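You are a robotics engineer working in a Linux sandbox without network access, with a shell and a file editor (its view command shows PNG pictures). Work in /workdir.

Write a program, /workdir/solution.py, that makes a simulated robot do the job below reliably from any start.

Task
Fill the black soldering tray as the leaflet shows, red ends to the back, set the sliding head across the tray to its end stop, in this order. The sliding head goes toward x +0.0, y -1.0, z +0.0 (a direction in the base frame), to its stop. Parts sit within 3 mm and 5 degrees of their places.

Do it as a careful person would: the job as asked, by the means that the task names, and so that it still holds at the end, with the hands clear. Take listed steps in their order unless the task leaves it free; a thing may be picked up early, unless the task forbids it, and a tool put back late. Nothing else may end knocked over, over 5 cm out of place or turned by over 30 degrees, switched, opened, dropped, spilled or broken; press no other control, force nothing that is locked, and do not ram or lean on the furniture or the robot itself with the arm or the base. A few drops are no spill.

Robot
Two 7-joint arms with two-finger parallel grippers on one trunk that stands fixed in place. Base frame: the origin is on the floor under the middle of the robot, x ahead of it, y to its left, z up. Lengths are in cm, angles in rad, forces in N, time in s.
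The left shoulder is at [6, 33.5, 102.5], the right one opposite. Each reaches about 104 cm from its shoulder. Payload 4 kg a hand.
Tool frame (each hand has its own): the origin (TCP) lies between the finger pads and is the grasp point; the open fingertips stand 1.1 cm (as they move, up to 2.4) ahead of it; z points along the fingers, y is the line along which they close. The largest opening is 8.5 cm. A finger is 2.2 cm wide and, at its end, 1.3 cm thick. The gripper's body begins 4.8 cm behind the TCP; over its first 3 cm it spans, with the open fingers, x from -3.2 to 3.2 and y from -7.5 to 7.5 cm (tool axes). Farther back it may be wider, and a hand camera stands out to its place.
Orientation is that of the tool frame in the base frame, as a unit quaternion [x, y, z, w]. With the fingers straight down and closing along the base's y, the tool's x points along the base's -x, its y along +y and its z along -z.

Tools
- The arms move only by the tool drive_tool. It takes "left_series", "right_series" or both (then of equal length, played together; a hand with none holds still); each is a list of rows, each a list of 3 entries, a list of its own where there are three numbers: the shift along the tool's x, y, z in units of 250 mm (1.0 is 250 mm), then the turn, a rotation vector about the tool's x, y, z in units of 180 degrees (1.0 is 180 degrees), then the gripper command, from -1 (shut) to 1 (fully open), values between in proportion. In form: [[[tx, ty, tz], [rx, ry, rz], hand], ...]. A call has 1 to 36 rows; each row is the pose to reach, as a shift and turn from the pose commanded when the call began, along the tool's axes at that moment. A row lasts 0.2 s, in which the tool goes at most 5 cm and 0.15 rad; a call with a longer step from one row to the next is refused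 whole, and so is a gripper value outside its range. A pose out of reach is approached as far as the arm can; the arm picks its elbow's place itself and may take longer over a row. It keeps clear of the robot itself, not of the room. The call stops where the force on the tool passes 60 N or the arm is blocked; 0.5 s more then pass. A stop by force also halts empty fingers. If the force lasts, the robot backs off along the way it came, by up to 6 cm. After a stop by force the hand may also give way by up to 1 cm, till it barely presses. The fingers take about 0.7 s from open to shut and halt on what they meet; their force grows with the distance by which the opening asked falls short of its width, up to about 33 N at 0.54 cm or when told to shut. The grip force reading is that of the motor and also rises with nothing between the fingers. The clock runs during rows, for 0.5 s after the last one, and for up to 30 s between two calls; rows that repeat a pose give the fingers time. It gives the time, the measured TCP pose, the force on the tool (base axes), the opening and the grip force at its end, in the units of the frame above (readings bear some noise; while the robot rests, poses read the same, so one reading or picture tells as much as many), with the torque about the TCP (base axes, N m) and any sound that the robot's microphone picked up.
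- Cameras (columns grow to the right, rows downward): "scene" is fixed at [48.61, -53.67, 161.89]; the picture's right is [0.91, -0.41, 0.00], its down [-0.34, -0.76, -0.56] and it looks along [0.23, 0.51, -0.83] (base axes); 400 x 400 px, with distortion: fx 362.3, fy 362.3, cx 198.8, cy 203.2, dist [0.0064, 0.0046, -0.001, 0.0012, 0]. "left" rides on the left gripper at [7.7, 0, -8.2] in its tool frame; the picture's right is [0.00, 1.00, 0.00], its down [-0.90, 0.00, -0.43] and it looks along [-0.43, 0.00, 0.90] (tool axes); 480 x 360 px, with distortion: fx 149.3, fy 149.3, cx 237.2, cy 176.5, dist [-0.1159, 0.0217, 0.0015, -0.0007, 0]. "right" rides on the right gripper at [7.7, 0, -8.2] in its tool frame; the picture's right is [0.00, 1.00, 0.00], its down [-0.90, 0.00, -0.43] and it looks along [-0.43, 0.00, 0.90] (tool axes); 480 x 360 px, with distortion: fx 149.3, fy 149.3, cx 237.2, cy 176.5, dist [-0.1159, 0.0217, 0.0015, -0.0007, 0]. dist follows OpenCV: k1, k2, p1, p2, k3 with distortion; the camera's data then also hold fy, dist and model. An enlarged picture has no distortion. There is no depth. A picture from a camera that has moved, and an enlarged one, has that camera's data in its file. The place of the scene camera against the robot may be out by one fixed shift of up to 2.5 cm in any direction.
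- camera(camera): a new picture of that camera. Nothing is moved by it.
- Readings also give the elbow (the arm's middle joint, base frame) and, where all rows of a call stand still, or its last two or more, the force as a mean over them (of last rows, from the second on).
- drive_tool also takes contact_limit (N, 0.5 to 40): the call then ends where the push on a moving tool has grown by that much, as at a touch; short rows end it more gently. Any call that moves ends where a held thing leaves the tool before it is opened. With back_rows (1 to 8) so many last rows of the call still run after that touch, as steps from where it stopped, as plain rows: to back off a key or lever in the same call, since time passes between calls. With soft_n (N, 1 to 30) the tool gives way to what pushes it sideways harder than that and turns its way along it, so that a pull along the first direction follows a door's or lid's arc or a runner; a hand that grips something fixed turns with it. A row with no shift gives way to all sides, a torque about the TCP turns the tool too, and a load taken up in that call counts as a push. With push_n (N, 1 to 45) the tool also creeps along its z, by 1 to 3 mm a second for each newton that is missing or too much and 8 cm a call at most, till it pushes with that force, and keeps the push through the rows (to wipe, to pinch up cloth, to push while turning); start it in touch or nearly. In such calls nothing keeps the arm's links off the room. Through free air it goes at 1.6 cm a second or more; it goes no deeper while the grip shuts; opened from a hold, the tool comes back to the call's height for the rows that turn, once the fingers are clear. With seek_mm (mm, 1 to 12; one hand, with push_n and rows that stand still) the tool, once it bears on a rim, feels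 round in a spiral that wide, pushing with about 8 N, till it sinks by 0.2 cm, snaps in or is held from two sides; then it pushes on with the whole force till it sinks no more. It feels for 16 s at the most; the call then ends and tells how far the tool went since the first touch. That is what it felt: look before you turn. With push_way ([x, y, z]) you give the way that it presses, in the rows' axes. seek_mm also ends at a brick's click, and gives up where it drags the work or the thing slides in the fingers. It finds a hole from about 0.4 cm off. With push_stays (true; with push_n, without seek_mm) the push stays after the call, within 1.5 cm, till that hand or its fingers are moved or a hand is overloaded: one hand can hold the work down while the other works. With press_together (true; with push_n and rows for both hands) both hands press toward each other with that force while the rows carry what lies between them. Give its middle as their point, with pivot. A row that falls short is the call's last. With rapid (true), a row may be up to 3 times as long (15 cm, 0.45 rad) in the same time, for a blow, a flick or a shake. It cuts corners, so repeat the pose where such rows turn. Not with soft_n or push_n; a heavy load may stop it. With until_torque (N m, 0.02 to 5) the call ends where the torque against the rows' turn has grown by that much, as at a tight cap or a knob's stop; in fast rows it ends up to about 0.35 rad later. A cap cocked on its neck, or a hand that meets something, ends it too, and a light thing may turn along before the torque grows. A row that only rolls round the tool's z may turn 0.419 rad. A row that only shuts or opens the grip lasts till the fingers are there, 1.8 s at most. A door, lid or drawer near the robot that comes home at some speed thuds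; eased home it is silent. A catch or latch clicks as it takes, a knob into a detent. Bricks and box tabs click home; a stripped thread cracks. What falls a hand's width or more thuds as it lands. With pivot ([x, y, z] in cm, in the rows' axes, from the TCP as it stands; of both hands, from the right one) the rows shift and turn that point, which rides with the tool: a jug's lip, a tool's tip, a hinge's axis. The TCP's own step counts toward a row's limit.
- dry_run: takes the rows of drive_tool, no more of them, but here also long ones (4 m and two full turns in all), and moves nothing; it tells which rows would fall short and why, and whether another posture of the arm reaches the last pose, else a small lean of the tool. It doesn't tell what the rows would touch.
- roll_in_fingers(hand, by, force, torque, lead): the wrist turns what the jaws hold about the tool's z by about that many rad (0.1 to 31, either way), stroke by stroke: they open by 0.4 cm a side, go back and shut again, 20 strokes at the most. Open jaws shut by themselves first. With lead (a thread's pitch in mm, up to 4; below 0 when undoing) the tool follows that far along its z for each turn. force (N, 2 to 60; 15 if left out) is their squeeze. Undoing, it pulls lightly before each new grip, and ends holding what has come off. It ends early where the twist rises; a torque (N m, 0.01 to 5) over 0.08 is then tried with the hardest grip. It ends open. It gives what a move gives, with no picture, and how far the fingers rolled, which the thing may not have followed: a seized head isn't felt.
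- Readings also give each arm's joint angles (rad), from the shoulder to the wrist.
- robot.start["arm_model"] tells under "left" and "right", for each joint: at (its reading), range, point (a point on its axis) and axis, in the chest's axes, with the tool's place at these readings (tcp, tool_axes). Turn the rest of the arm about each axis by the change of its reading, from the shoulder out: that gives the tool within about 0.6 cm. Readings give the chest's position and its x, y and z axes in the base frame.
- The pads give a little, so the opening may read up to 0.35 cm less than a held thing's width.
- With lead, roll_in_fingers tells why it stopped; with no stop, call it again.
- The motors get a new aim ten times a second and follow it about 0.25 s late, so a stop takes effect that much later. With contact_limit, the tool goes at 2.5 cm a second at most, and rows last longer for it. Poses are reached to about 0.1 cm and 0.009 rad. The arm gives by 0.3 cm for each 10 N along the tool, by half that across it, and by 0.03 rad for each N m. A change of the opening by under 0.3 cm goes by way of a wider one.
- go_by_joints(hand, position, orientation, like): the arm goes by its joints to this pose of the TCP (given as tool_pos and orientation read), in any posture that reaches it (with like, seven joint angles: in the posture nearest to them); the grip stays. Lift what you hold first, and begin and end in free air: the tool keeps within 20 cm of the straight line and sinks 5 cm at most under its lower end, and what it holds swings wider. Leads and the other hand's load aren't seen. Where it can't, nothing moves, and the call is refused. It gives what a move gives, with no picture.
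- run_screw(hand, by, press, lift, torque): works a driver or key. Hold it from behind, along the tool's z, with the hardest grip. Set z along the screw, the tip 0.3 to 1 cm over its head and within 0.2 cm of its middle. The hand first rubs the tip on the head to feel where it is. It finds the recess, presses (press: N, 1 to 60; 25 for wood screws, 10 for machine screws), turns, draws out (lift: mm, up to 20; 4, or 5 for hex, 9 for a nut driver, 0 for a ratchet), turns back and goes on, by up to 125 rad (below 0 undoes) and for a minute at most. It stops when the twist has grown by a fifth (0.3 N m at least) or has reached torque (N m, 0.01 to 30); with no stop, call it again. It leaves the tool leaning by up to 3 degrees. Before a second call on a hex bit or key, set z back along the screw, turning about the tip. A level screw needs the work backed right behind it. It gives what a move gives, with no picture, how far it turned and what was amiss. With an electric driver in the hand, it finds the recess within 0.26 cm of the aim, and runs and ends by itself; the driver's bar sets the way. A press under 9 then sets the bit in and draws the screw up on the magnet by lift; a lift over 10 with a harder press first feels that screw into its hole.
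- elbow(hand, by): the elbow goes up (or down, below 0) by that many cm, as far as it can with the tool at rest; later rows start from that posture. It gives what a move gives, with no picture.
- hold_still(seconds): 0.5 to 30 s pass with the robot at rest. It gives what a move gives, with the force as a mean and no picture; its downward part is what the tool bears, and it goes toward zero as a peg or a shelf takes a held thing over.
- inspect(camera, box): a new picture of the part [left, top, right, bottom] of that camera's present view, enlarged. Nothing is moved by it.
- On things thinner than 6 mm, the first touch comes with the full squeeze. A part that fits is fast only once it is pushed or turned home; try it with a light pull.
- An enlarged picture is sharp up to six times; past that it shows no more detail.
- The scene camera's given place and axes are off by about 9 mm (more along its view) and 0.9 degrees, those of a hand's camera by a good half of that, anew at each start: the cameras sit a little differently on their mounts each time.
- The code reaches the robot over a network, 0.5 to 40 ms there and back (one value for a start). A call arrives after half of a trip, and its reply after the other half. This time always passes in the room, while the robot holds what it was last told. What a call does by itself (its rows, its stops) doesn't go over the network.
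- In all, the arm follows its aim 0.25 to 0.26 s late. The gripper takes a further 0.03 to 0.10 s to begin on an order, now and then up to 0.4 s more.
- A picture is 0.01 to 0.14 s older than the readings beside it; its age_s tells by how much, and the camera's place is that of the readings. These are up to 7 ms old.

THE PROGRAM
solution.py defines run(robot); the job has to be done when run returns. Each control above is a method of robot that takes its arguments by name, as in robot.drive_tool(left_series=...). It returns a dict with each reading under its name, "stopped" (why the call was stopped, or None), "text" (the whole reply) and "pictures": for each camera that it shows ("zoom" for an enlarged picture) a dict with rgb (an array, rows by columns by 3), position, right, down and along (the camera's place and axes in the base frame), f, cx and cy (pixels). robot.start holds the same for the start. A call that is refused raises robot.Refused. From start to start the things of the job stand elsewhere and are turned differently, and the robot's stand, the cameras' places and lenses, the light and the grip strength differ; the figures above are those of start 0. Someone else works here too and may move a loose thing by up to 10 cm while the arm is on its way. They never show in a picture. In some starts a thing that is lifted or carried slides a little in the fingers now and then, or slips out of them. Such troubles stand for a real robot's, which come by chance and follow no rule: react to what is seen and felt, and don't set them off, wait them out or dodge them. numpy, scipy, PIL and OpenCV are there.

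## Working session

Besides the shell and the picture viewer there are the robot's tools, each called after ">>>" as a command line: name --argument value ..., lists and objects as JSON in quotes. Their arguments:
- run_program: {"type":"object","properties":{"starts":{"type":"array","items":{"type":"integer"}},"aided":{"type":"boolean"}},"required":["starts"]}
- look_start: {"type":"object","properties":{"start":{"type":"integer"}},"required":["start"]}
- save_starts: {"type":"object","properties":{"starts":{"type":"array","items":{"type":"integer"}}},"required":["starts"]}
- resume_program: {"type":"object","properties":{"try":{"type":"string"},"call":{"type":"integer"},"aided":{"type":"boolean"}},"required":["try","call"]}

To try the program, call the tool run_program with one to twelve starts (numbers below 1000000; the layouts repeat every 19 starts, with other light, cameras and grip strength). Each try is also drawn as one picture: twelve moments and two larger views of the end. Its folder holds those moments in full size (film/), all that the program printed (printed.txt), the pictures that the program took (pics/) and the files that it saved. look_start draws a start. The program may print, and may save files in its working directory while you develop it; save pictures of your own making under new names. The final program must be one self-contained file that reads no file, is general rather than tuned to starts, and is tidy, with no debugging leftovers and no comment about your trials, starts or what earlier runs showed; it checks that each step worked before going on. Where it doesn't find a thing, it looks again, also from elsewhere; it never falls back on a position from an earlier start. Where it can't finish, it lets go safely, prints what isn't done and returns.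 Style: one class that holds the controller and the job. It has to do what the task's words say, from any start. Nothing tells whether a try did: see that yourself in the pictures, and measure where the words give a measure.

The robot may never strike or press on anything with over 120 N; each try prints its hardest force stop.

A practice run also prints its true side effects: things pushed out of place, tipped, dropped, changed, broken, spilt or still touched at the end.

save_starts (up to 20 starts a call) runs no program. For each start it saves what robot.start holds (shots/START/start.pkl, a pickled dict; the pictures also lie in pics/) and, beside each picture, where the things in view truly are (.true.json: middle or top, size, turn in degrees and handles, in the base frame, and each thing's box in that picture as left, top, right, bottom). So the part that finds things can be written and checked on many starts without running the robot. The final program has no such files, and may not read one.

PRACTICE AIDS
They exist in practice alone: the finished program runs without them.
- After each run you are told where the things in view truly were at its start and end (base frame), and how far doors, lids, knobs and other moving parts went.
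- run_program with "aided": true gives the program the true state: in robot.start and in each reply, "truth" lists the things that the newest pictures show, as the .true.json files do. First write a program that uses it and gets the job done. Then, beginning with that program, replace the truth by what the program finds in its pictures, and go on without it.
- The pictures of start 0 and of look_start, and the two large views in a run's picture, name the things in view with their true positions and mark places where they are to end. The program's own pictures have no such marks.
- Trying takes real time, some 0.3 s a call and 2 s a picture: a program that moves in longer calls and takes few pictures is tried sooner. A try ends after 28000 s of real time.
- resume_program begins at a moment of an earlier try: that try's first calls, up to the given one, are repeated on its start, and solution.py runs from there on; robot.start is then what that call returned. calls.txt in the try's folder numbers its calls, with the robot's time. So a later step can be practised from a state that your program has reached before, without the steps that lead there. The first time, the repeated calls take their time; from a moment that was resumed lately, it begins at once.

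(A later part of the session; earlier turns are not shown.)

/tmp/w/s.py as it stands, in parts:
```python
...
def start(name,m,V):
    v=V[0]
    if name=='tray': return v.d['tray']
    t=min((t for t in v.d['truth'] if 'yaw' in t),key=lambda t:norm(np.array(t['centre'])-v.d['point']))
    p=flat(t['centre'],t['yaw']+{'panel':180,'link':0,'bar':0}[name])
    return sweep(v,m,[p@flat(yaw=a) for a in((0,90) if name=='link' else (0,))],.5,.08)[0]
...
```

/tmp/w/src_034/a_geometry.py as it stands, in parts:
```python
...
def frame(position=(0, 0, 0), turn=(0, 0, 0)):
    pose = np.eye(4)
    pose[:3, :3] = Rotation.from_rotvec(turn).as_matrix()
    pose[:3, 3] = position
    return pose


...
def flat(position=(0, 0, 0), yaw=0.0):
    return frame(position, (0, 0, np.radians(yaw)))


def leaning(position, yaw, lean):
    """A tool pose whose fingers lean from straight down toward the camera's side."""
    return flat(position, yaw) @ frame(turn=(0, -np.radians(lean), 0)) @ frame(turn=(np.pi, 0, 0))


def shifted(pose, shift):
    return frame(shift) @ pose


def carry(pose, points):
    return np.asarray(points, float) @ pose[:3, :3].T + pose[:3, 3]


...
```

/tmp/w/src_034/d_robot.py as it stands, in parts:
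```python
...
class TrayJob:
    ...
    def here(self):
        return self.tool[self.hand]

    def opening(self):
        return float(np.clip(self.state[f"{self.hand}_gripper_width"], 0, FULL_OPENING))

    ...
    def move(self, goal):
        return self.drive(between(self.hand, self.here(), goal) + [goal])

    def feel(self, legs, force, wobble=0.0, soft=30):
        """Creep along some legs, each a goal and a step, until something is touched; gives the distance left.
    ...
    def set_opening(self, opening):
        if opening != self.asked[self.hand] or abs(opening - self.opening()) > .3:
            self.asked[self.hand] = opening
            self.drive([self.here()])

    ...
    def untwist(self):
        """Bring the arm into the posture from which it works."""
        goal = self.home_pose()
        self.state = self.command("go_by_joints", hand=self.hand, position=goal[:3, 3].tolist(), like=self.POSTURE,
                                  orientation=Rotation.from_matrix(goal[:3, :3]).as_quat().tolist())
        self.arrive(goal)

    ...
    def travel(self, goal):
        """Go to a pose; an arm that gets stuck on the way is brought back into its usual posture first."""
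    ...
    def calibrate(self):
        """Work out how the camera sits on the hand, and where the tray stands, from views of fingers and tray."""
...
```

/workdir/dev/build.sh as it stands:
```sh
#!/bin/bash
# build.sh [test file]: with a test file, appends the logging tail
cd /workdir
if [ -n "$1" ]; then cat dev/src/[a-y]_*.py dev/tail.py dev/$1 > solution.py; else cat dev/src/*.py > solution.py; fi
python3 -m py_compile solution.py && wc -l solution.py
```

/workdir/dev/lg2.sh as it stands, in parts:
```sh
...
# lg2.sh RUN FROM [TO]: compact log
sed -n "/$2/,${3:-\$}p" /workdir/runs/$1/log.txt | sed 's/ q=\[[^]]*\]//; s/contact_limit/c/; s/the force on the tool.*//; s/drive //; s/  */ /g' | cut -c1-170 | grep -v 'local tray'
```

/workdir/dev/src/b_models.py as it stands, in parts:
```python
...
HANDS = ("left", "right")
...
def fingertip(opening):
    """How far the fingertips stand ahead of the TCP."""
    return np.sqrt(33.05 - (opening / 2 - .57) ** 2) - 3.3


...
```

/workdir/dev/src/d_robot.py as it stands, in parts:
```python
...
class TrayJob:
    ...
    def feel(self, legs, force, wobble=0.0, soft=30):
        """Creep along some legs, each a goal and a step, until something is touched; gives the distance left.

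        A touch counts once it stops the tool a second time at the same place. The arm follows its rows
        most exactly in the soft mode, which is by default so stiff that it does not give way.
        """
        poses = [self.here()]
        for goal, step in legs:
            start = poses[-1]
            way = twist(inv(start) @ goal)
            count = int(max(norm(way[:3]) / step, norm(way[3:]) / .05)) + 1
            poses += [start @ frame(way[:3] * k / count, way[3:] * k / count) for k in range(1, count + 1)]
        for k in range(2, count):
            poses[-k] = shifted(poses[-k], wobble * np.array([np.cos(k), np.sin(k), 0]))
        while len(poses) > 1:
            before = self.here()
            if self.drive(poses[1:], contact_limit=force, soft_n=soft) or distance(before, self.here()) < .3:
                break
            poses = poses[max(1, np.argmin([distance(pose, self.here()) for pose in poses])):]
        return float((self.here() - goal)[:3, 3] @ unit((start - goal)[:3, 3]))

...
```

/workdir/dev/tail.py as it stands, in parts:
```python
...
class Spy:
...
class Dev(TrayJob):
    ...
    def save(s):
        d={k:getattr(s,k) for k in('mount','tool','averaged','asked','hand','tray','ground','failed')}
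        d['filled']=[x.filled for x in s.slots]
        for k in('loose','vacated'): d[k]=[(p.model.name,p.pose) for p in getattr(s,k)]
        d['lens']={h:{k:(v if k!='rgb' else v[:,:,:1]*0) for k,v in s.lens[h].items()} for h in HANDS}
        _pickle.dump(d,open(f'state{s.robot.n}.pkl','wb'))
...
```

```bash
cd /workdir; for s in 1 3 6; do echo "=== $s"; grep -E '^# (FILL|PLAN|CHAOS|MISHAP|INSERT|ASIDE|TRUTH|sight|resight|identify|approach)' runs/035_start$s/log.txt | sed -E 's/([0-9]\.[0-9])[0-9]+/\1/g; s/  */ /g; s/\[ /[/g' | cut -c1-150 | grep -v identify | head -70; done
```

```text
=== 1
# sighting 1.0 [70.4 -1.8 76.4 0.0 -0.0 0.0]
# sighting 0.9 [70.4 -1.8 76.4 0.0 -0.0 0.0]
# sighting 1.0 [70.4 -2.0 76.5 0.0 0.0 0.0]
# sighting 0.9 [70.5 -1.9 76.5 0.0 -0.0 -0.0]
# sighting 1.0 [70.6 -2.0 76.3 -0.0 -0.0 0.0]
# sighting 0.9 [70.4 -2.0 76.4 -0.0 -0.0 0.0]
# sighting 1.0 [70.3 -2.0 76.3 -0.0 0.0 0.0]
# sighting 0.9 [70.5 -2.1 76.3 -0.0 -0.0 0.0]
# FILL 12 bar call 25 t 72.9
# TRUTH [([72.2, -31.2, 74.6], -2.0, 0), ([70.7, -37.6, 74.6], -11.0, 0)]
# PLAN right bar [72.3 -31.0 74.5] cost 3.7 room 0.9 att [-0. -15. -1.] 1.3 2.6 [0. 0. 4.2]
# sight 1.0 [-0.0 0.3 -0.3 0. 0.0 -0.0]
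# approach left -0.0
# CHAOS drop bar 25 31
# MISHAP a part slipped out of the fingers
# TRUTH [([68.0, -31.1, 74.6], -2.0, 0), ([70.7, -37.6, 74.6], -11.0, 0)]
# PLAN right bar [68.0 -31.1 76.0] cost 3.7 room 0.9 att [-0. 11. 178.] 1.3 2.6 [-0.3 0.0 4.1]
# sight 0.9 [0.3 -0.1 -0.9 -0.0 0.0 0.0]
# PLAN right bar [67.9 -31.0 74.7 ] cost 3.7 room 0.9 att [0. 15. 178.] 1.3 2.6 [0. 0. 4.2]
# sight 1.0 [0.1 0.1 -0.4 -0. 0.0 0.0]
# approach left 0.0
# CHAOS drop bar 20 25
# MISHAP a part slipped out of the fingers
# TRUTH [([70.6, -8.6, 77.7], -72.0, 72), ([70.7, -37.6, 74.6], -11.0, 0)]
# PLAN left bar [71.0 -9.2 76.9] cost 8.3 room 0.5 att [-39. -0. -68.] 1.3 2.6 [0.8 0.4 4.0]
# sight 0.4 [-0.5 0.1 -0.0 -0.0 -0.0 -0.0]
# sight 0.9 [0.3 0.0 -0.1 0.0 0.0 -0.0]
# approach left 0.0
# ASIDE [64.4 31.9 74.9 ] tilt 40.0 att [43. -39. -17.]
# CHAOS drop bar 30 36
# MISHAP a part slipped out of the fingers
# TRUTH [([8.1, 31.4, 0.6], 157.0, 0), ([70.7, -37.6, 74.6], -11.0, 0)]
# PLAN right bar [70.8 -37.6 77.0] cost 4.0 room 0.9 att [-3. -14. -11.] 1.3 2.6 [0.0 0.0 4.1]
# sight 1.0 [-0.0 -0.1 -1.8 0.0 -0.0 0.0]
# PLAN right bar [70.6 -37.4 74.7] cost 6.3 room 0.6 att [-3. -15. -11.] 1.3 2.6 [0. 0. 4.2]
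# sight 1.0 [-0.5 -0.0 -0.6 0. 0.0 -0.0]
# PLAN right bar [71.3 -37.5 74.4] cost 6.6 room 0.5 att [-3. -15. -11.] 1.3 2.6 [0. 0. 4.2]
# sight 1.0 [0.2 0.0 -0.2 0.0 0.0 0.0]
# approach left -0.0
# CHAOS drop bar 7 34
# MISHAP a part slipped out of the fingers
# TRUTH [([8.1, 31.4, 0.6], 157.0, 0), ([61.3, -36.5, 74.6], -7.0, 0)]
# PLAN right bar [70.2 -37.3 74.5] cost 9.2 room 0.2 att [-3. -15. -10.] 1.3 2.6 [-1.0 -1.4 3.8]
# sight 0.2 [0.6 0.1 -0.6 -0.0 0.0 0.0]
# sight 0.4 [0.1 0.2 0.0 0.0 0. 0.0]
# MISHAP a bar is not where it was
# TRUTH [([8.1, 31.4, 0.6], 157.0, 0), ([61.3, -36.5, 74.6], -7.0, 0)]
# PLAN right bar [61.1 -36.5 74.5 ] cost 4.4 room 0.9 att [2. 15. 173.] 1.3 2.6 [0. 0. 4.2]
# sight 0.9 [0.1 -0.0 -0.2 -0.0 0.0 -0.0]
# approach left -0.0
# INSERT bar wobble 0.1 left -0.0
# FILL 13 bar call 162 t 337.7
# TRUTH [([8.1, 31.4, 0.6], 157.0, 0), ([73.7, -2.1, 76.8], -90.0, 0)]
# TRUTH [([8.1, 31.4, 0.6], 157.0, 0), ([73.7, -2.1, 76.8], -90.0, 0)]
# TRUTH [([8.1, 31.4, 0.6], 157.0, 0), ([73.7, -2.1, 76.8], -90.0, 0)]
# TRUTH [([8.1, 31.4, 0.6], 157.0, 0), ([73.7, -2.1, 76.8], -90.0, 0)]
# TRUTH [([8.1, 31.4, 0.6], 157.0, 0), ([73.7, -2.1, 76.8], -90.0, 0)]
# TRUTH [([8.1, 31.4, 0.6], 157.0, 0), ([73.7, -2.1, 76.8], -90.0, 0)]
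# TRUTH [([8.1, 31.4, 0.6], 157.0, 0), ([73.7, -2.1, 76.8], -90.0, 0)]
# TRUTH [([8.1, 31.4, 0.6], 157.0, 0), ([73.7, -2.1, 76.8], -90.0, 0)]
# TRUTH [([8.1, 31.4, 0.6], 157.0, 0), ([73.7, -2.1, 76.8], -90.0, 0)]
# TRUTH [([8.1, 31.4, 0.6], 157.0, 0), ([73.7, -2.1, 76.8], -90.0, 0)]
# TRUTH [([8.1, 31.4, 0.6], 157.0, 0), ([73.7, -2.1, 76.8], -90.0, 0)]
# TRUTH [([8.1, 31.4, 0.6], 157.0, 0), ([73.7, -2.1, 76.8], -90.0, 0)]
=== 3
# sighting 0.9 [70.4 -2.0 76.4 -0.0 0.0 0.0]
# sighting 0.9 [70.4 -2.0 76.4 0.0 -0.0 0.0]
# sighting 1.0 [70.4 -1.8 76.4 0.0 -0.0 0.0 ]
# sighting 0.9 [70.5 -1.9 76.3 -0.0 -0.0 -0.0]
# sighting 0.9 [70.5 -1.9 76.3 0.0 -0. -0.0]
# sighting 0.9 [70.5 -2.0 76.3 -0.0 -0.0 -0.0]
# sighting 1.0 [70.3 -2.1 76.4 -0.0 0.0 -0.0]
# sighting 0.9 [70.5 -1.9 76.5 0.0 -0.0 -0.0]
# FILL 12 bar call 27 t 76.9
# TRUTH [([74.5, -31.5, 74.6], -1.0, 0), ([70.3, -38.1, 74.6], -13.0, 0)]
# PLAN right bar [74.1 -31.5 74.5] cost 3.7 room 0.9 att [-0. -15. -1.] 1.3 2.6 [0. 0. 4.2]
# sight 1.0 [-0.4 -0.2 -0.1 0.0 -0.0 0.0]
# approach left 0.0
# CHAOS drop bar 17 32
# MISHAP a part slipped out of the fingers
# TRUTH [([68.3, -31.5, 74.6], -1.0, 0), ([70.3, -38.1, 74.6], -13.0, 0)]
# PLAN right bar [68.1 -31.4 74.6 ] cost 3.7 room 0.9 att [0. 15. 179.] 1.3 2.6 [0. 0. 4.2]
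# sight 1.0 [0.0 0.0 -0.2 -0. 0.0 0.0]
# approach left 0.0
# CHAOS drop bar 9 25
# MISHAP a part slipped out of the fingers
# TRUTH [([65.6, -23.9, 75.6], -20.0, 9), ([70.3, -38.1, 74.6], -13.0, 0)]
# PLAN right bar [65.4 -23.8 75.4] cost 3.3 room 0.9 att [13. 14. 162.] 1.3 2.6 [0.0 -0.5 4.1 ]
# sight 0.9 [-0.0 0.1 0.1 0.0 0.0 -0.0]
# approach left -0.0
# CHAOS drop bar 5 20
# MISHAP a part slipped out of the fingers
# TRUTH [([66.3, -22.3, 75.6], -33.0, 95), ([70.3, -38.1, 74.6], -13.0, 0)]
# PLAN right bar [66.1 -22.2 75.3 ] cost 3.2 room 0.9 att [9. 14. 148.] 1.3 2.6 [0.1 -0.0 4.1]
# sight 0.3 [0.8 -0.0 -1.0 -0.0 0.0 -0.0]
# sight 0.9 [0.0 -0.0 0.0 -0.0 0.0 -0.0]
# approach left -0.0
# ASIDE [74.6 -31.3 74.8] tilt 40.0 att [-49. -16. 6.]
# CHAOS drop bar 7 36
# MISHAP a part slipped out of the fingers
# TRUTH [([66.4, -22.7, 75.5], -37.0, 93), ([70.3, -38.1, 74.6], -13.0, 0)]
# PLAN right bar [66.1 -22.6 75.1] cost 3.2 room 0.9 att [8. 13. 144.] 1.3 2.6 [0.0 0.0 4.1]
# sight 0.4 [0.9 -0.0 -1.0 -0.0 0.0 -0.0]
# sight 0.9 [0.0 -0.0 0.2 -0.0 -0.0 -0.0]
# approach left -0.0
# ASIDE [74.6 -31.3 74.8] tilt 40.0 att [-49. -17. 6.]
# TRUTH [([74.4, -32.0, 74.7], -179.0, 90), ([70.3, -38.1, 74.6], -13.0, 0)]
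# PLAN right bar [74.1 -31.8 74.6] cost 3.7 room 0.9 att [0. -15. 1.] 1.3 2.6 [0. 0. 4.2]
# sight 0.4 [1.3 -0.0 -1.6 -0.0 0.0 0.0]
# sight 1.0 [0.3 -0.0 -0.2 -0.0 -0.0 0.0]
# approach left 0.0
# ASIDE [74.6 -31.3 74.9] tilt 40.0 att [-49. -17. 6.]
# TRUTH [([74.6, -32.0, 74.7], 179.0, 90), ([70.3, -38.1, 74.6], -13.0, 0)]
# PLAN right bar [70.1 -38.1 74.5] cost 4.1 room 0.9 att [-3. -15. -13.] 1.3 2.6 [0. 0. 4.2]
# sight 1.0 [-0.3 -0.1 -0.2 0.0 0.0 0.0]
# approach left 0.0
# INSERT bar wobble 0.1 left 0.0
# FILL 13 bar call 139 t 351.2
# PLAN right bar [74.5 -31.8 74.3] cost 8.8 room 0.9 att [17. -9. -2.] 1.3 2.6 [0.0 -1.2 4.0 ]
# sight 0.4 [-0.3 0.1 -0.0 0.1 0.0 0.0]
# sight 0.9 [-0.0 0.1 0.1 0.2 0.0 -0.0]
# PLAN right bar [74.6 -32.0 74.6] cost 3.4 room 0.9 att [-0. -10. -1.] 1.3 2.6 [0. 0. 4.2]
# sight 0.4 [-0.8 0.0 -1.5 0.0 -0.0 -0.0]
# sight 1.0 [0.0 0.0 -0.2 0.0 0.0 -0.0]
# approach left 0.0
# ASIDE [69.4 -36.0 74.9] tilt 40.0 att [-49. 11. 175.]
# CHAOS drop bar 13 36
# MISHAP a part slipped out of the fingers
# TRUTH [([72.0, -32.7, 74.7], -159.0, 90), ([73.6, -2.1, 76.8], 90.0, 0)]
# PLAN right bar [72.0 -32.4 74.6 ] cost 3.3 room 0.9 att [4. -9. 21.] 1.3 2.6 [0. 0. 4.2]
# sight 0.4 [0.8 -0.1 -1.5 0.0 0.0 -0.0]
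# sight 1.0 [-0.0 -0.1 -0.1 0.0 0.0 -0.0]
# approach left -0.0
# ASIDE [75.4 -36.0 74.9] tilt 40.0 att [-37. -35. 35.]
# CHAOS drop bar 7 13
=== 6
# sighting 1.0 [70.5 -2.1 76.3 -0.0 -0. 0.0]
# sighting 0.9 [70.5 -2.1 76.3 -0.0 -0.0 0.0]
# sighting 1.0 [70.6 -2.0 76.3 0.0 -0.0 0.0]
# sighting 0.9 [70.5 -2.1 76.2 -0.0 0.0 -0.0]
# sighting 0.9 [70.4 -1.9 76.1 0.0 0.0 -0.0]
# sighting 0.9 [70.5 -1.7 76.3 0.0 -0.0 -0.0]
# sighting 1.0 [70.6 -1.9 76.4 0.0 -0.0 0. ]
# sighting 0.9 [70.4 -1.8 76.2 0.0 0.0 -0.0]
# FILL 12 bar call 25 t 74.6
# TRUTH [([73.8, -29.8, 74.6], 1.0, 0), ([67.7, -39.2, 74.6], -3.0, 0)]
# PLAN right bar [73.7 -29.6 74.4] cost 3.6 room 0.9 att [0. -15. 1.] 1.3 2.6 [0. 0. 4.2]
# sight 1.0 [0.1 -0.0 -0.1 -0. -0.0 0.0]
# approach left -0.0
# CHAOS drop bar 14 32
# MISHAP a part slipped out of the fingers
# TRUTH [([62.5, -19.6, 76.5], 63.0, 86), ([67.7, -39.2, 74.6], -3.0, 0)]
# PLAN right bar [62.6 -19.4 76.1] cost 2.9 room 0.9 att [17. -11. 63.] 1.3 2.6 [-0.3 -0.2 4.1]
# sight 0.3 [0.4 0.0 -0.1 -0.0 0.0 -0.0]
# sight 0.9 [-0.2 0.0 -0.0 0.0 -0.0 0.0]
# approach left 0.0
# ASIDE [73.9 -29.7 74.8] tilt 40.0 att [-48. -18. 8.]
# CHAOS drop bar 33 34
# MISHAP a part slipped out of the fingers
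# TRUTH [([74.4, -32.0, 74.6], 1.0, 0), ([67.7, -39.2, 74.6], -3.0, 0)]
# PLAN right bar [74.4 -32.0 74.4] cost 3.7 room 0.9 att [0. -15. 1.] 1.3 2.6 [0. 0. 4.2]
# sight 1.0 [0.0 -0.0 -0.1 -0. -0.0 0.0]
# approach left -0.0
# CHAOS drop bar 7 32
# MISHAP a part slipped out of the fingers
# TRUTH [([64.0, -30.2, 74.6], 6.0, 0), ([67.7, -39.2, 74.6], -3.0, 0)]
# PLAN right bar [63.6 -30.1 74.3 ] cost 3.7 room 0.9 att [2. -15. 6.] 1.3 2.6 [0. 0. 4.2]
# sight 1.0 [0.6 -0.2 -0.1 -0. -0.0 0.0]
# PLAN right bar [64.3 -30.2 74.4] cost 3.7 room 0.9 att [2. -15. 6.] 1.3 2.6 [0. 0. 4.2]
# sight 1.0 [-0.1 0.0 -0.1 -0. -0.0 0.0]
# approach left -0.0
# CHAOS drop bar 15 24
# MISHAP a part slipped out of the fingers
# TRUTH [([68.7, -10.4, 77.2], 56.0, 88), ([67.7, -39.2, 74.6], -3.0, 0)]
# PLAN right bar [68.7 -10.2 76.5] cost 14.6 room 0.1 att [-10. 4. 56.] 1.3 2.6 [-0.2 -0.1 4.1]
# sight 0.3 [0.0 -0.0 -0.9 -0. 0.0 -0.0]
# sight 0.9 [-1.1 -0.0 0.2 0.0 0.0 -0.0]
# PLAN right bar [68.1 -11.1 76.7 ] cost 9.7 room 0.1 att [40. -29. 57.] 1.3 2.6 [-1.8 -2.5 2.7]
# sight 0.3 [1.9 0.1 -0.8 0.0 -0.0 0.0]
# sight 0.9 [0.8 0.1 0.2 0.0 0.0 0.0]
# PLAN right bar [68.5 -10.4 77.0] cost 11.7 room 0.7 att [-14. 8. 56.] 1.3 2.6 [-0.2 -0.1 4.1]
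# sight 0.4 [-1.0 -0.0 -0.9 0.0 0.0 -0.0]
# sight 0.9 [-0.2 -0.0 -0.0 0.0 0.0 -0.0]
# approach left 0.0
# ASIDE [64.2 -30.2 74.7] tilt 40.0 att [-50. 18. -4.]
# TRUTH [([64.7, -30.9, 74.7], 5.0, 90), ([67.7, -39.2, 74.6], -3.0, 0)]
# PLAN right bar [64.9 -30.8 74.3] cost 3.7 room 0.9 att [1. -15. 5.] 1.3 2.6 [0. 0. 4.2]
# sight 0.4 [1.0 -0.0 -1.5 0. 0.0 0.0]
# sight 1.0 [0.1 -0.0 -0.1 0.0 -0.0 0.0]
# approach left -0.0
# ASIDE [64.2 -30.2 74.7] tilt 40.0 att [-47. -22. 13.]
# TRUTH [([63.9, -30.8, 74.7], 6.0, 90), ([67.7, -39.2, 74.6], -3.0, 0)]
# PLAN right bar [64.1 -30.7 74.3] cost 3.7 room 0.9 att [2. -15. 6.] 1.3 2.6 [0. 0. 4.2]
# sight 0.4 [1.1 -0.2 -1.3 -0.0 0. 0.0]
# sight 1.0 [0.2 -0.2 -0.0 -0.0 -0.0 0.0]
# approach left -0.0
# ASIDE [64.2 -30.2 74.8 ] tilt 40.0 att [-47. -22. 13.]
# TRUTH [([63.9, -30.9, 74.7], 6.0, 90), ([67.7, -39.2, 74.6], -3.0, 0)]
# PLAN right bar [63.9 -30.7 74.5] cost 3.7 room 0.9 att [2. -15. 6.] 1.3 2.6 [0. 0. 4.2]
# sight 0.4 [0.8 -0.0 -1.6 0.0 0.0 -0.0]
# sight 1.0 [-0.0 -0.0 -0.3 0.0 -0.0 -0.0]
# approach left 0.0
# ASIDE [64.2 -30.2 74.7] tilt 40.0 att [-47. -22. 13.]
# TRUTH [([64.1, -30.8, 74.7], 6.0, 90), ([67.7, -39.2, 74.6], -3.0, 0)]
# PLAN right bar [63.9 -30.9 74.4] cost 3.7 room 0.9 att [1. -15. 6.] 1.3 2.6 [0. 0. 4.2]
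# sight 0.4 [1.3 0.0 -1.4 -0.0 0.0 0.0]
```

View /workdir/runs/035_start1/film.png

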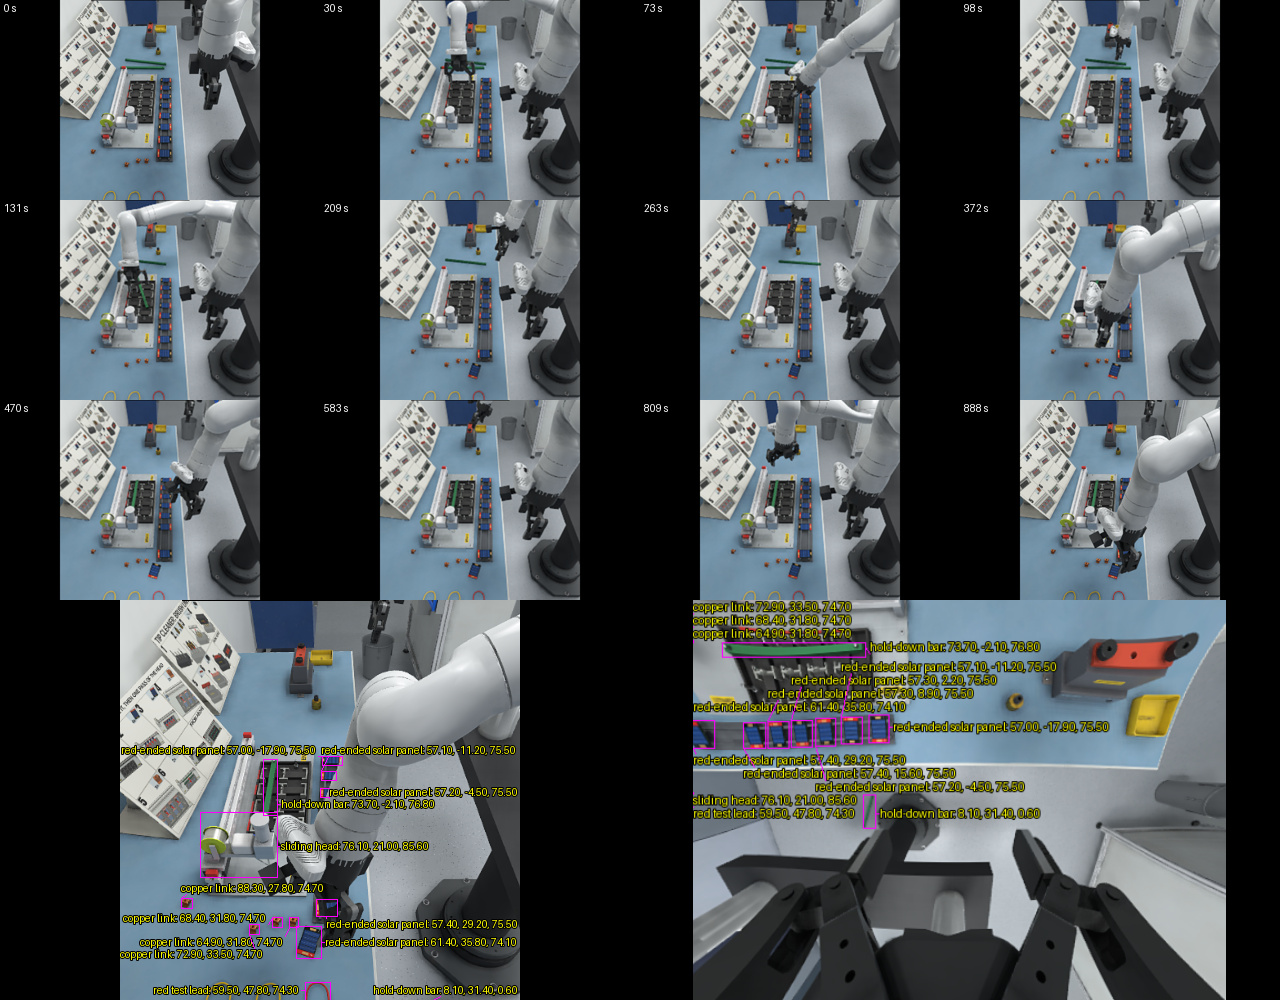

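```bash
cd /workdir; grep -n "ASIDE" runs/035_start6/log.txt | head; n=$(grep -n ASIDE runs/035_start6/log.txt | sed -n 3p | cut -d: -f1); sed -n "$((n-14)),$((n+9))p" runs/035_start6/log.txt | sed 's/ q=\[[^]]*\]//; s/contact_limit/c/; s/the force on the tool.*//; s/drive //; s/  */ /g' | cut -c1-190; grep -A1 ASIDE runs/035_start6/log.txt | grep -c .; grep -E '^# (ASIDE|TRUTH|CHAOS|INSERT)' runs/035_start6/log.txt | tail -22 | cut -c1-110;  grep -E '^# (ASIDE|TRUTH|CHAOS|INSERT)' runs/035_start3/log.txt | tail -12 | cut -c1-110; ls runs/035_start6/state*
```

```text
84:# ASIDE [ 73.966 -29.767  74.815] tilt 40.0 att [-48. -18.   8.]
174:# ASIDE [ 64.229 -30.253  74.798] tilt 40.0 att [-50.  18.  -4.]
210:# ASIDE [ 64.229 -30.253  74.785] tilt 40.0 att [-47. -22.  13.]
246:# ASIDE [ 64.229 -30.253  74.81 ] tilt 40.0 att [-47. -22.  13.]
272:# ASIDE [ 64.229 -30.253  74.799] tilt 40.0 att [-47. -22.  13.]
304:# ASIDE [ 64.229 -30.253  74.803] tilt 40.0 att [-47. -22.  13.]
363:# ASIDE [ 64.654 -35.915  74.879] tilt 40.0 att [-49. -11.   5.]
449:# ASIDE [ 64.229 -30.253  74.807] tilt 40.0 att [-48. -16.  11.]
509:# ASIDE [ 64.229 -30.253  74.813] tilt 40.0 att [-48. -16.  11.]
 [113] t=259.6 r n=1 p=[61.45, -45.94, 97.92] F=[0.4, 0.7, -0.2] w=2.62 g=0.0 
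 [114] t=262.0 r n=9 p=[64.41, -30.82, 80.86] F=[0.6, -0.8, 0.6] w=2.62 g=0.1 
 [115] look 39 sight right [ 70.7 -30.3 74.3] r=14.8
 truth n bar [64.7, -30.9, 74.7] 5.0 90
# sight 0.439 [ 1.083 -0.011 -1.528 0. 0.004 0.005]
# sight 1.0 [ 0.139 -0.024 -0.175 0.001 -0.008 0.005]
# room now 3.0 stretch 50.957
 [116] t=266.5 r n=18 p=[64.67, -30.81, 76.61] F=[-0.8, 0.5, 0.0] w=2.62 g=0.1 {'c': 4, 'soft_n': 30} 
# approach left -0.008
 [117] t=267.6 r n=1 p=[64.67, -30.82, 76.59] F=[-0.9, 0.5, -0.9] w=1.17 g=22.5 
 [118] t=268.5 r n=1 p=[64.67, -30.82, 76.59] F=[-0.2, 0.0, -0.3] w=2.62 g=0.0 
 [119] t=269.9 r n=4 p=[64.75, -30.84, 77.47] F=[-0.8, 0.1, -0.7] w=2.62 g=0.0 {'c': 12, 'soft_n': 30} 
 [120] t=270.8 r n=1 p=[64.76, -30.79, 77.51] F=[1.2, 0.2, 0.5] w=1.21 g=23.1 
 [121] t=273.1 r n=9 p=[64.62, -30.85, 81.78] F=[-0.2, -0.6, -0.5] w=1.21 g=23.1 {'c': 12, 'soft_n': 30} 
# ASIDE [ 64.229 -30.253 74.785] tilt 40.0 att [-47. -22. 13.]
 [122] t=276.4 r n=12 p=[63.58, -28.16, 80.99] F=[0.1, -0.5, -0.7] w=1.21 g=23.3 
 [123] t=280.3 r n=27 p=[63.57, -27.97, 77.35] F=[-0.7, 0.0, 1.1] w=1.21 g=22.9 {'c': 3, 'soft_n': 30} stopped in row 17 (right hand): 
 [124] t=281.3 r n=13 p=[63.58, -27.97, 77.35] F=[0.1, 0.3, 0.0] w=1.21 g=22.7 {'c': 3, 'soft_n': 30} stopped in row 3 (right hand): 
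 [125] t=282.4 r n=1 p=[63.57, -28.08, 77.51] F=[0.5, 0.1, 2.6] w=1.55 g=0.1 
 [126] t=284.5 r n=8 p=[62.27, -25.26, 79.85] F=[0.0, -0.2, 1.0] w=1.66 g=0.1 {'c': 12, 'soft_n': 30} 
 [127] t=287.7 r n=13 p=[65.48, -33.96, 97.53] F=[0.3, -0.3, -0.4] w=8.51 g=0.0 
 [128] look 40 survey right [ 70.6 -33.9 73.9] r=21.4
 [129] look 41 notice right [ 64.1 -30.8 75.2] r=17.1
# identify bar 0.9 [ 64.13 -30.488 73.302 0.04 -0.028 0.109]
26
# TRUTH [([64.1, -30.8, 74.7], 6.0, 90), ([67.7, -39.2, 74.6], -3.0, 0)]
# ASIDE [ 64.229 -30.253  74.803] tilt 40.0 att [-47. -22.  13.]
# TRUTH [([63.9, -30.9, 74.7], 6.0, 90), ([67.7, -39.2, 74.6], -3.0, 0)]
# INSERT bar wobble 0.1 left 0.009
# TRUTH [([63.9, -30.9, 74.7], 6.0, 90), ([73.7, -2.0, 76.8], -90.0, 0)]
# ASIDE [ 64.654 -35.915  74.879] tilt 40.0 att [-49. -11.   5.]
# CHAOS drop bar 11 12
# TRUTH [([64.5, -37.7, 74.6], 1.0, 0), ([73.7, -2.0, 76.8], -90.0, 0)]
# CHAOS drop bar 14 23
# TRUTH [([65.8, -14.1, 77.2], 52.0, 86), ([73.7, -2.0, 76.8], -90.0, 0)]
# TRUTH [([65.8, -14.1, 77.2], 52.0, 86), ([73.7, -2.0, 76.8], -90.0, 0)]
# ASIDE [ 64.229 -30.253  74.807] tilt 40.0 att [-48. -16.  11.]
# CHAOS drop bar 8 26
# TRUTH [([64.5, -23.7, 76.5], 52.0, 99), ([73.7, -2.0, 76.8], -90.0, 0)]
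# TRUTH [([64.5, -23.7, 76.5], 52.0, 99), ([73.7, -2.0, 76.8], -90.0, 0)]
# TRUTH [([64.5, -23.7, 76.5], 52.0, 99), ([73.7, -2.0, 76.8], -90.0, 0)]
# TRUTH [([64.5, -23.7, 76.5], 52.0, 99), ([73.7, -2.0, 76.8], -90.0, 0)]
# TRUTH [([64.5, -23.7, 76.5], 52.0, 99), ([73.7, -2.0, 76.8], -90.0, 0)]
# ASIDE [ 64.229 -30.253  74.813] tilt 40.0 att [-48. -16.  11.]
# CHAOS drop bar 17 25
# TRUTH [([66.1, -31.7, 74.6], 14.0, 0), ([73.7, -2.0, 76.8], -90.0, 0)]
# INSERT bar wobble 0.1 left 0.009
# ASIDE [ 69.405 -36.017  74.985] tilt 40.0 att [-49.  11. 175.]
# CHAOS drop bar 13 36
# TRUTH [([72.0, -32.7, 74.7], -159.0, 90), ([73.6, -2.1, 76.8], 90.0, 0)]
# ASIDE [ 75.405 -36.026  74.979] tilt 40.0 att [-37. -35.  35.]
# CHAOS drop bar 7 13
# TRUTH [([75.4, -37.1, 74.6], -151.0, 0), ([73.6, -2.1, 76.8], 90.0, 0)]
# TRUTH [([75.4, -37.1, 74.6], -151.0, 0), ([73.6, -2.1, 76.8], 90.0, 0)]
# CHAOS drop bar 9 18
# TRUTH [([66.2, -26.0, 75.7], -134.0, 6), ([73.7, -2.0, 76.8], 90.0, 0)]
# CHAOS drop bar 9 12
# TRUTH [([66.7, -3.9, 76.9], -94.0, 24), ([73.7, -2.0, 76.8], 90.0, 0)]
# INSERT bar wobble 0.1 left 0.234
runs/035_start6/state206.pkl
runs/035_start6/state25.pkl
```

```bash
cd /workdir; cat > dev/t_x.py <<'EOF'
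def run(robot):
    from PIL import Image
    def tell(tag):
        r=robot.camera(camera='right')
        Image.fromarray(r['pictures']['right']['rgb']).save(f'{tag}.png')
        print(tag,[t for t in r['truth'] if 'bar' in t['name']][0])
    print(robot.start['right_tool_pos'],robot.start['right_orientation'])
    tell('a')
    r=robot.drive_tool(right_series=[[[0,0,0],[0,0,0],2*1.66/8.5-1]]); print(r['right_tool_pos'],r['right_ft_force'],r['right_ft_torque'])
    tell('b')
    for k in range(3):
        r=robot.drive_tool(right_series=[[[0,0,-.3/25],[0,0,0],2*1.66/8.5-1]]); print(r['right_tool_pos'],r['right_ft_force'])
        tell(f'c{k}')
EOF
dev/build.sh t_x.py; sed -n 120,126p runs/035_start6/calls.txt | cut -c1-150
```

```text
1519 solution.py
120 270.8 s drive_tool
121 273.1 s drive_tool
122 276.4 s drive_tool
123 280.3 s drive_tool
124 281.3 s drive_tool
125 282.4 s drive_tool
126 284.5 s drive_tool
```

>>> resume_program --try "035_start6" --call 124 --aided true

```text
start 6: the program ran to its end; ended at 286 s after 9 calls; force stops 0; side effects: none; picture: runs/036_start6/film.png
truly, at the start (base frame, cm): red-ended solar panel middle [55.1, 23.9, 75.5], turned 179.0 degrees; red-ended solar panel middle [55.0, 17.2, 75.5], turned -179.0 degrees; red-ended solar panel middle [54.9, 10.5, 75.5], turned 0.0 degrees; red-ended solar panel middle [54.8, 3.8, 75.5], turned 178.0 degrees; red-ended solar panel middle [54.7, -2.9, 75.5], turned -2.0 degrees; red-ended solar panel middle [54.6, -9.6, 75.5], turned 179.0 degrees; red-ended solar panel middle [54.5, -16.3, 75.5], turned 177.0 degrees; red-ended solar panel middle [54.5, -23.0, 75.5], turned -1.0 degrees; copper link middle [61.0, 28.5, 74.7], turned 9.0 degrees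; copper link middle [67.6, 34.0, 74.7], turned 6.0 degrees; copper link middle [71.9, 36.0, 74.7], turned 1.0 degrees; hold-down bar middle [73.8, -29.8, 74.6], turned 1.0 degrees; hold-down bar middle [67.7, -39.2, 74.6], turned -3.0 degrees; sliding head middle [76.1, 21.0, 85.6], slid to 0.0 (shut 0.0, open 41.0); long panel board middle [54.8, 0.4, 74.7], turned -91.0 degrees; red test lead middle [59.5, 47.8, 74.3]
truly, at the end (base frame, cm): red-ended solar panel middle [55.1, 23.9, 75.5], turned 179.0 degrees; red-ended solar panel middle [55.0, 17.2, 75.5], turned -179.0 degrees; red-ended solar panel middle [54.9, 10.5, 75.5], turned 0.0 degrees; red-ended solar panel middle [54.8, 3.8, 75.5], turned 178.0 degrees; red-ended solar panel middle [54.7, -2.9, 75.5], turned -2.0 degrees; red-ended solar panel middle [54.6, -9.6, 75.5], turned 179.0 degrees; red-ended solar panel middle [54.5, -16.3, 75.5], turned 177.0 degrees; red-ended solar panel middle [54.5, -23.0, 75.5], turned -1.0 degrees; copper link middle [71.9, 36.0, 74.7], turned 1.0 degrees; hold-down bar middle [73.3, -31.7, 74.6], turned -3.0 degrees; hold-down bar middle [67.7, -39.2, 74.6], turned -3.0 degrees; sliding head middle [76.1, 21.0, 85.6], slid to 0.0 (shut 0.0, open 41.0); new brush middle [62.5, -48.0, 76.3], turned -90.0 degrees; long panel board middle [54.8, 0.4, 74.7], turned -91.0 degrees; hood nut middle [68.5, -59.4, 85.9], turned -90.0 degrees; red test lead middle [59.5, 47.8, 74.3]
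truly, parts that move: sliding head slides from 0 (shut) to 410 (open) mm: 0 at the start, 0 to 0 on the way, 0 at the end
[63.53, -27.84, 77.57] [0.891, 0.088, 0.147, 0.421]
a {'name': 'hold-down bar', 'centre': [73.4, -30.8, 75.4], 'size': [28.2, 1.4, 1.2], 'yaw': -4.0, 'tilt': 52, 'foot_top_z': [74.0, 76.8]}
[63.41, -27.81, 77.56] [-0.1, 0.3, 2.5] [0.08, 0.04, -0.01]
b {'name': 'hold-down bar', 'centre': [73.3, -31.7, 74.6], 'size': [28.2, 1.4, 1.2], 'yaw': -3.0, 'tilt': 0, 'foot_top_z': [74.0, 75.2]}
[63.42, -27.73, 77.7] [-0.3, -1.3, 0.2]
c0 {'name': 'hold-down bar', 'centre': [73.3, -31.7, 74.6], 'size': [28.2, 1.4, 1.2], 'yaw': -3.0, 'tilt': 0, 'foot_top_z': [74.0, 75.2]}
[63.3, -27.48, 78.03] [0.2, 0.5, -0.4]
c1 {'name': 'hold-down bar', 'centre': [73.3, -31.7, 74.6], 'size': [28.2, 1.4, 1.2], 'yaw': -3.0, 'tilt': 0, 'foot_top_z': [74.0, 75.2]}
[63.18, -27.23, 78.25] [0.2, 0.3, 0.6]
c2 {'name': 'hold-down bar', 'centre': [73.3, -31.7, 74.6], 'size': [28.2, 1.4, 1.2], 'yaw': -3.0, 'tilt': 0, 'foot_top_z': [74.0, 75.2]}
```

```bash
cd /workdir; cat > dev/t_x.py <<'EOF'
def run(robot):
    s=Dev(Spy(robot))
    for s.hand in HANDS: s.untwist()
    s.calibrate()
    def bar():
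        r=robot.camera(camera='right')
        return max([t for t in r['truth'] if 'bar' in t['name']],key=lambda t:t['centre'][1])
    def brief(t): return f"[y{t['centre'][1]} z{t['centre'][2]} t{t['tilt']} {t['foot_top_z']}]"
    s.travel(leaning((66,-31,90),0,10))
    for lean,bite,roll,force,way in VAR:
        t=bar(); side=45<t['tilt']<135
        w,h=(1.2,1.39) if side else (1.39,1.2)
        yaw=(t['yaw']+90)%180-90
        T=leaning(t['centre'],yaw,lean); tips=carry(T,[(x,0,fingertip(w)) for x in (1.1,-1.1)])
        T=shifted(T,(*(np.array(t['centre'])-tips.mean(0))[:2],74+h-bite-tips[:,2].min()))
        s.set_opening(2.6); s.move(shifted(T,(0,0,3))); s.feel([(T,.3)],5); s.set_opening(0); wd=s.opening()
        hold=inv(s.here())@flat(t['centre'],yaw)
        s.feel([(shifted(s.here(),(0,0,3)),.5)],12)
        P=flat((70,-30,74.92),0)@frame(turn=(-np.radians(roll),0,0)); T=P@inv(hold)
        s.move(shifted(T,(0,0,2.5)))
        left=s.feel([(shifted(T,(0,0,1)),.4),(shifted(T,(0,0,-.8)),.1)],force)-.8
        a=bar(); s.set_opening(w+.45); F=s.state['right_ft_force']; b=bar()
        back=-s.here()[:3,2] if way=='z' else np.array([0,1,0.05])
        s.feel([(shifted(s.here(),1.5*back),.2),(shifted(s.here(),1.5*back+(0,0,3)),.5)],12); c=bar()
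        print('side' if side else 'up  ',lean,bite,roll,force,way,f'w{wd:.2f} left{left:.2f}',brief(a),'F',F[2],brief(b),brief(c),'FLIP' if (45<c['tilt']<135)!=side else '')
        s.move(leaning((68,-31,82),0,10))
VAR=[(0,.4,55,3,'z'),(0,.4,55,3,'y'),(0,.3,60,3,'z'),(0,.3,60,3,'y'),(0,.4,50,3,'z'),(0,.4,50,3,'y'),(0,.25,55,5,'y'),(0,.25,55,5,'z'),(15,.45,55,6,'y'),(15,.45,55,6,'z'),(0,.3,65,3,'y'),(0,.3,65,3,'z')]
EOF
dev/build.sh t_x.py
```

```text
1533 solution.py
```

>>> run_program --starts '[3]' --aided true

```text
start 3: the program ran to its end; ended at 305 s after 200 calls; force stops 0; side effects: none; picture: runs/037_start3/film.png
truly, at the start (base frame, cm): red-ended solar panel middle [54.2, 28.4, 75.5], turned -178.0 degrees; red-ended solar panel middle [54.4, 21.7, 75.5], turned -176.0 degrees; red-ended solar panel middle [54.7, 15.0, 75.5], turned 3.0 degrees; red-ended solar panel middle [54.9, 8.3, 75.5], turned -179.0 degrees; red-ended solar panel middle [55.2, 1.6, 75.5], turned 1.0 degrees; red-ended solar panel middle [55.4, -5.1, 75.5], turned -178.0 degrees; red-ended solar panel middle [55.6, -11.8, 75.5], turned -180.0 degrees; red-ended solar panel middle [55.9, -18.5, 75.5], turned 2.0 degrees; copper link middle [72.2, 36.9, 74.7], turned -15.0 degrees; copper link middle [63.2, 32.2, 74.7], turned -3.0 degrees; copper link middle [76.0, 31.1, 74.7], turned -32.0 degrees; copper link middle [81.2, 34.5, 74.7], turned -29.0 degrees; hold-down bar middle [74.5, -31.5, 74.6], turned -1.0 degrees; hold-down bar middle [70.3, -38.1, 74.6], turned -13.0 degrees; sliding head middle [76.1, 21.0, 85.6], slid to 0.0 (shut 0.0, open 41.0); long panel board middle [55.0, 5.0, 74.7], turned -88.0 degrees
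truly, at the end (base frame, cm): red-ended solar panel middle [54.2, 28.4, 75.5], turned -178.0 degrees; red-ended solar panel middle [54.4, 21.7, 75.5], turned -176.0 degrees; red-ended solar panel middle [54.7, 15.0, 75.5], turned 3.0 degrees; red-ended solar panel middle [54.9, 8.3, 75.5], turned -179.0 degrees; red-ended solar panel middle [55.2, 1.6, 75.5], turned 1.0 degrees; red-ended solar panel middle [55.4, -5.1, 75.5], turned -178.0 degrees; red-ended solar panel middle [55.6, -11.8, 75.5], turned -180.0 degrees; red-ended solar panel middle [55.9, -18.5, 75.5], turned 2.0 degrees; copper link middle [72.2, 36.9, 74.7], turned -15.0 degrees; copper link middle [63.2, 32.2, 74.7], turned -3.0 degrees; copper link middle [76.0, 31.1, 74.7], turned -32.0 degrees; copper link middle [81.2, 34.5, 74.7], turned -29.0 degrees; hold-down bar middle [70.0, -30.4, 74.6], turned 0.0 degrees; hold-down bar middle [70.3, -38.1, 74.6], turned -13.0 degrees; sliding head middle [76.1, 21.0, 85.6], slid to 0.0 (shut 0.0, open 41.0); new brush middle [62.5, -48.0, 76.3], turned -90.0 degrees
truly, parts that move: sliding head slides from 0 (shut) to 410 (open) mm: 0 at the start, 0 to 0 on the way, 0 at the end
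up   0 0.4 55 3 z w1.39 left1.28 [y-29.9 z76.1 t56 [75.2, 77.0]] F 2.9 [y-30.5 z74.6 t0 [74.0, 75.2]] [y-30.5 z74.6 t0 [74.0, 75.2]] 
up   0 0.4 55 3 y w1.38 left1.24 [y-30.0 z76.2 t55 [75.2, 77.1]] F 3.3 [y-31.9 z74.7 t90 [74.0, 75.4]] [y-31.9 z74.7 t90 [74.0, 75.4]] FLIP
side 0 0.3 60 3 z w1.20 left0.75 [y-31.9 z74.7 t90 [74.0, 75.4]] F 13.2 [y-31.9 z74.7 t90 [74.0, 75.4]] [y-31.9 z74.7 t90 [74.0, 75.4]] 
side 0 0.3 60 3 y w1.19 left1.51 [y-30.0 z76.4 t32 [75.5, 77.3]] F 2.6 [y-31.8 z74.6 t180 [74.0, 75.2]] [y-31.8 z74.6 t180 [74.0, 75.2]] FLIP
up   0 0.4 50 3 z w1.38 left-0.03 [y-31.8 z74.6 t180 [74.0, 75.2]] F 9.1 [y-31.8 z74.6 t180 [74.0, 75.2]] [y-31.8 z74.6 t180 [74.0, 75.2]] 
up   0 0.4 50 3 y w1.37 left0.86 [y-29.9 z75.6 t130 [74.7, 76.6]] F 2.5 [y-30.5 z74.6 t180 [74.0, 75.2]] [y-30.5 z74.6 t180 [74.0, 75.2]] 
up   0 0.25 55 5 y w1.40 left1.18 [y-29.9 z76.0 t125 [75.0, 77.0]] F 3.7 [y-30.5 z74.6 t180 [74.0, 75.2]] [y-30.5 z74.6 t180 [74.0, 75.2]] 
up   0 0.25 55 5 z w1.41 left1.10 [y-29.9 z76.0 t124 [75.1, 77.0]] F 4.4 [y-30.5 z74.6 t180 [74.0, 75.2]] [y-30.5 z74.6 t180 [74.0, 75.2]] 
up   15 0.45 55 6 y w1.39 left1.16 [y-30.0 z76.1 t125 [75.2, 77.1]] F 3.0 [y-30.7 z74.6 t180 [74.0, 75.2]] [y-30.7 z74.6 t180 [74.0, 75.2]] 
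up   15 0.45 55 6 z w1.38 left1.13 [y-30.1 z76.0 t125 [75.0, 77.0]] F 2.8 [y-30.8 z74.6 t180 [74.0, 75.2]] [y-30.8 z74.6 t180 [74.0, 75.2]] 
up   0 0.3 65 3 y w1.41 left2.06 [y-30.0 z76.9 t115 [76.0, 77.8]] F 3.0 [y-30.5 z74.6 t180 [74.0, 75.2]] [y-30.5 z74.6 t180 [74.0, 75.2]] 
up   0 0.3 65 3 z w1.39 left2.12 [y-29.8 z77.0 t115 [76.1, 78.0]] F 3.1 [y-30.4 z74.6 t180 [74.0, 75.2]] [y-30.4 z74.6 t180 [74.0, 75.2]]
```

```bash
cd /workdir; sed -i 's/P=flat((70,-30,74.92),0)@frame(turn=(-np.radians(roll),0,0))/P=flat((68,-28,74.92),0)@frame(turn=(np.radians(roll),0,0))/; s/np.array(\[0,1,0.05\])/np.array([0,-1,0.05])/; s/^VAR=.*/VAR=[(0,.4,55,3,"z"),(0,.4,45,3,"y"),(0,.3,65,3,"z"),(0,.4,35,3,"y"),(0,.4,50,3,"y")]/' dev/t_x.py; dev/build.sh t_x.py
```

```text
1533 solution.py
```

>>> run_program --starts '[3]' --aided true

```text
start 3: the program ran to its end; ended at 166 s after 94 calls; force stops 0; side effects: none; picture: runs/038_start3/film.png
truly, at the start (base frame, cm): red-ended solar panel middle [54.2, 28.4, 75.5], turned -178.0 degrees; red-ended solar panel middle [54.4, 21.7, 75.5], turned -176.0 degrees; red-ended solar panel middle [54.7, 15.0, 75.5], turned 3.0 degrees; red-ended solar panel middle [54.9, 8.3, 75.5], turned -179.0 degrees; red-ended solar panel middle [55.2, 1.6, 75.5], turned 1.0 degrees; red-ended solar panel middle [55.4, -5.1, 75.5], turned -178.0 degrees; red-ended solar panel middle [55.6, -11.8, 75.5], turned -180.0 degrees; red-ended solar panel middle [55.9, -18.5, 75.5], turned 2.0 degrees; copper link middle [72.2, 36.9, 74.7], turned -15.0 degrees; copper link middle [63.2, 32.2, 74.7], turned -3.0 degrees; copper link middle [76.0, 31.1, 74.7], turned -32.0 degrees; copper link middle [81.2, 34.5, 74.7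], turned -29.0 degrees; hold-down bar middle [74.5, -31.5, 74.6], turned -1.0 degrees; hold-down bar middle [70.3, -38.1, 74.6], turned -13.0 degrees; sliding head middle [76.1, 21.0, 85.6], slid to 0.0 (shut 0.0, open 41.0); long panel board middle [55.0, 5.0, 74.7], turned -88.0 degrees
truly, at the end (base frame, cm): red-ended solar panel middle [54.2, 28.4, 75.5], turned -178.0 degrees; red-ended solar panel middle [54.4, 21.7, 75.5], turned -176.0 degrees; red-ended solar panel middle [54.7, 15.0, 75.5], turned 3.0 degrees; red-ended solar panel middle [54.9, 8.3, 75.5], turned -179.0 degrees; red-ended solar panel middle [55.2, 1.6, 75.5], turned 1.0 degrees; red-ended solar panel middle [55.4, -5.1, 75.5], turned -178.0 degrees; red-ended solar panel middle [55.6, -11.8, 75.5], turned -180.0 degrees; red-ended solar panel middle [55.9, -18.5, 75.5], turned 2.0 degrees; copper link middle [72.2, 36.9, 74.7], turned -15.0 degrees; copper link middle [63.2, 32.2, 74.7], turned -3.0 degrees; copper link middle [76.0, 31.1, 74.7], turned -32.0 degrees; copper link middle [81.2, 34.5, 74.7], turned -29.0 degrees; hold-down bar middle [68.1, -27.3, 74.6], turned 0.0 degrees; hold-down bar middle [70.3, -38.1, 74.6], turned -13.0 degrees; sliding head middle [76.1, 21.0, 85.6], slid to 0.0 (shut 0.0, open 41.0); new brush middle [62.5, -48.0, 76.3], turned -90.0 degrees
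truly, parts that move: sliding head slides from 0 (shut) to 410 (open) mm: 0 at the start, 0 to 0 on the way, 0 at the end
up   0 0.4 55 3 z w1.40 left0.59 [y-27.8 z75.5 t55 [74.6, 76.4]] F 3.3 [y-27.2 z74.6 t0 [74.0, 75.2]] [y-27.2 z74.6 t0 [74.0, 75.2]] 
up   0 0.4 45 3 y w1.40 left0.09 [y-28.0 z75.0 t45 [74.0, 75.9]] F 1.6 [y-27.4 z74.6 t0 [74.0, 75.2]] [y-27.4 z74.6 t0 [74.0, 75.2]] 
up   0 0.3 65 3 z w1.40 left2.88 [y-28.4 z77.7 t64 [76.1, 79.3]] F -0.1 [y-28.2 z74.6 t0 [74.0, 75.2]] [y-28.2 z74.6 t0 [74.0, 75.2]] 
up   0 0.4 35 3 y w1.37 left0.06 [y-28.0 z74.9 t35 [74.0, 75.8]] F 0.5 [y-27.6 z74.6 t0 [74.0, 75.2]] [y-27.6 z74.6 t0 [74.0, 75.2]] 
up   0 0.4 50 3 y w1.38 left0.15 [y-28.0 z75.2 t50 [74.3, 76.1]] F 2.7 [y-27.3 z74.6 t0 [74.0, 75.2]] [y-27.3 z74.6 t0 [74.0, 75.2]]
```

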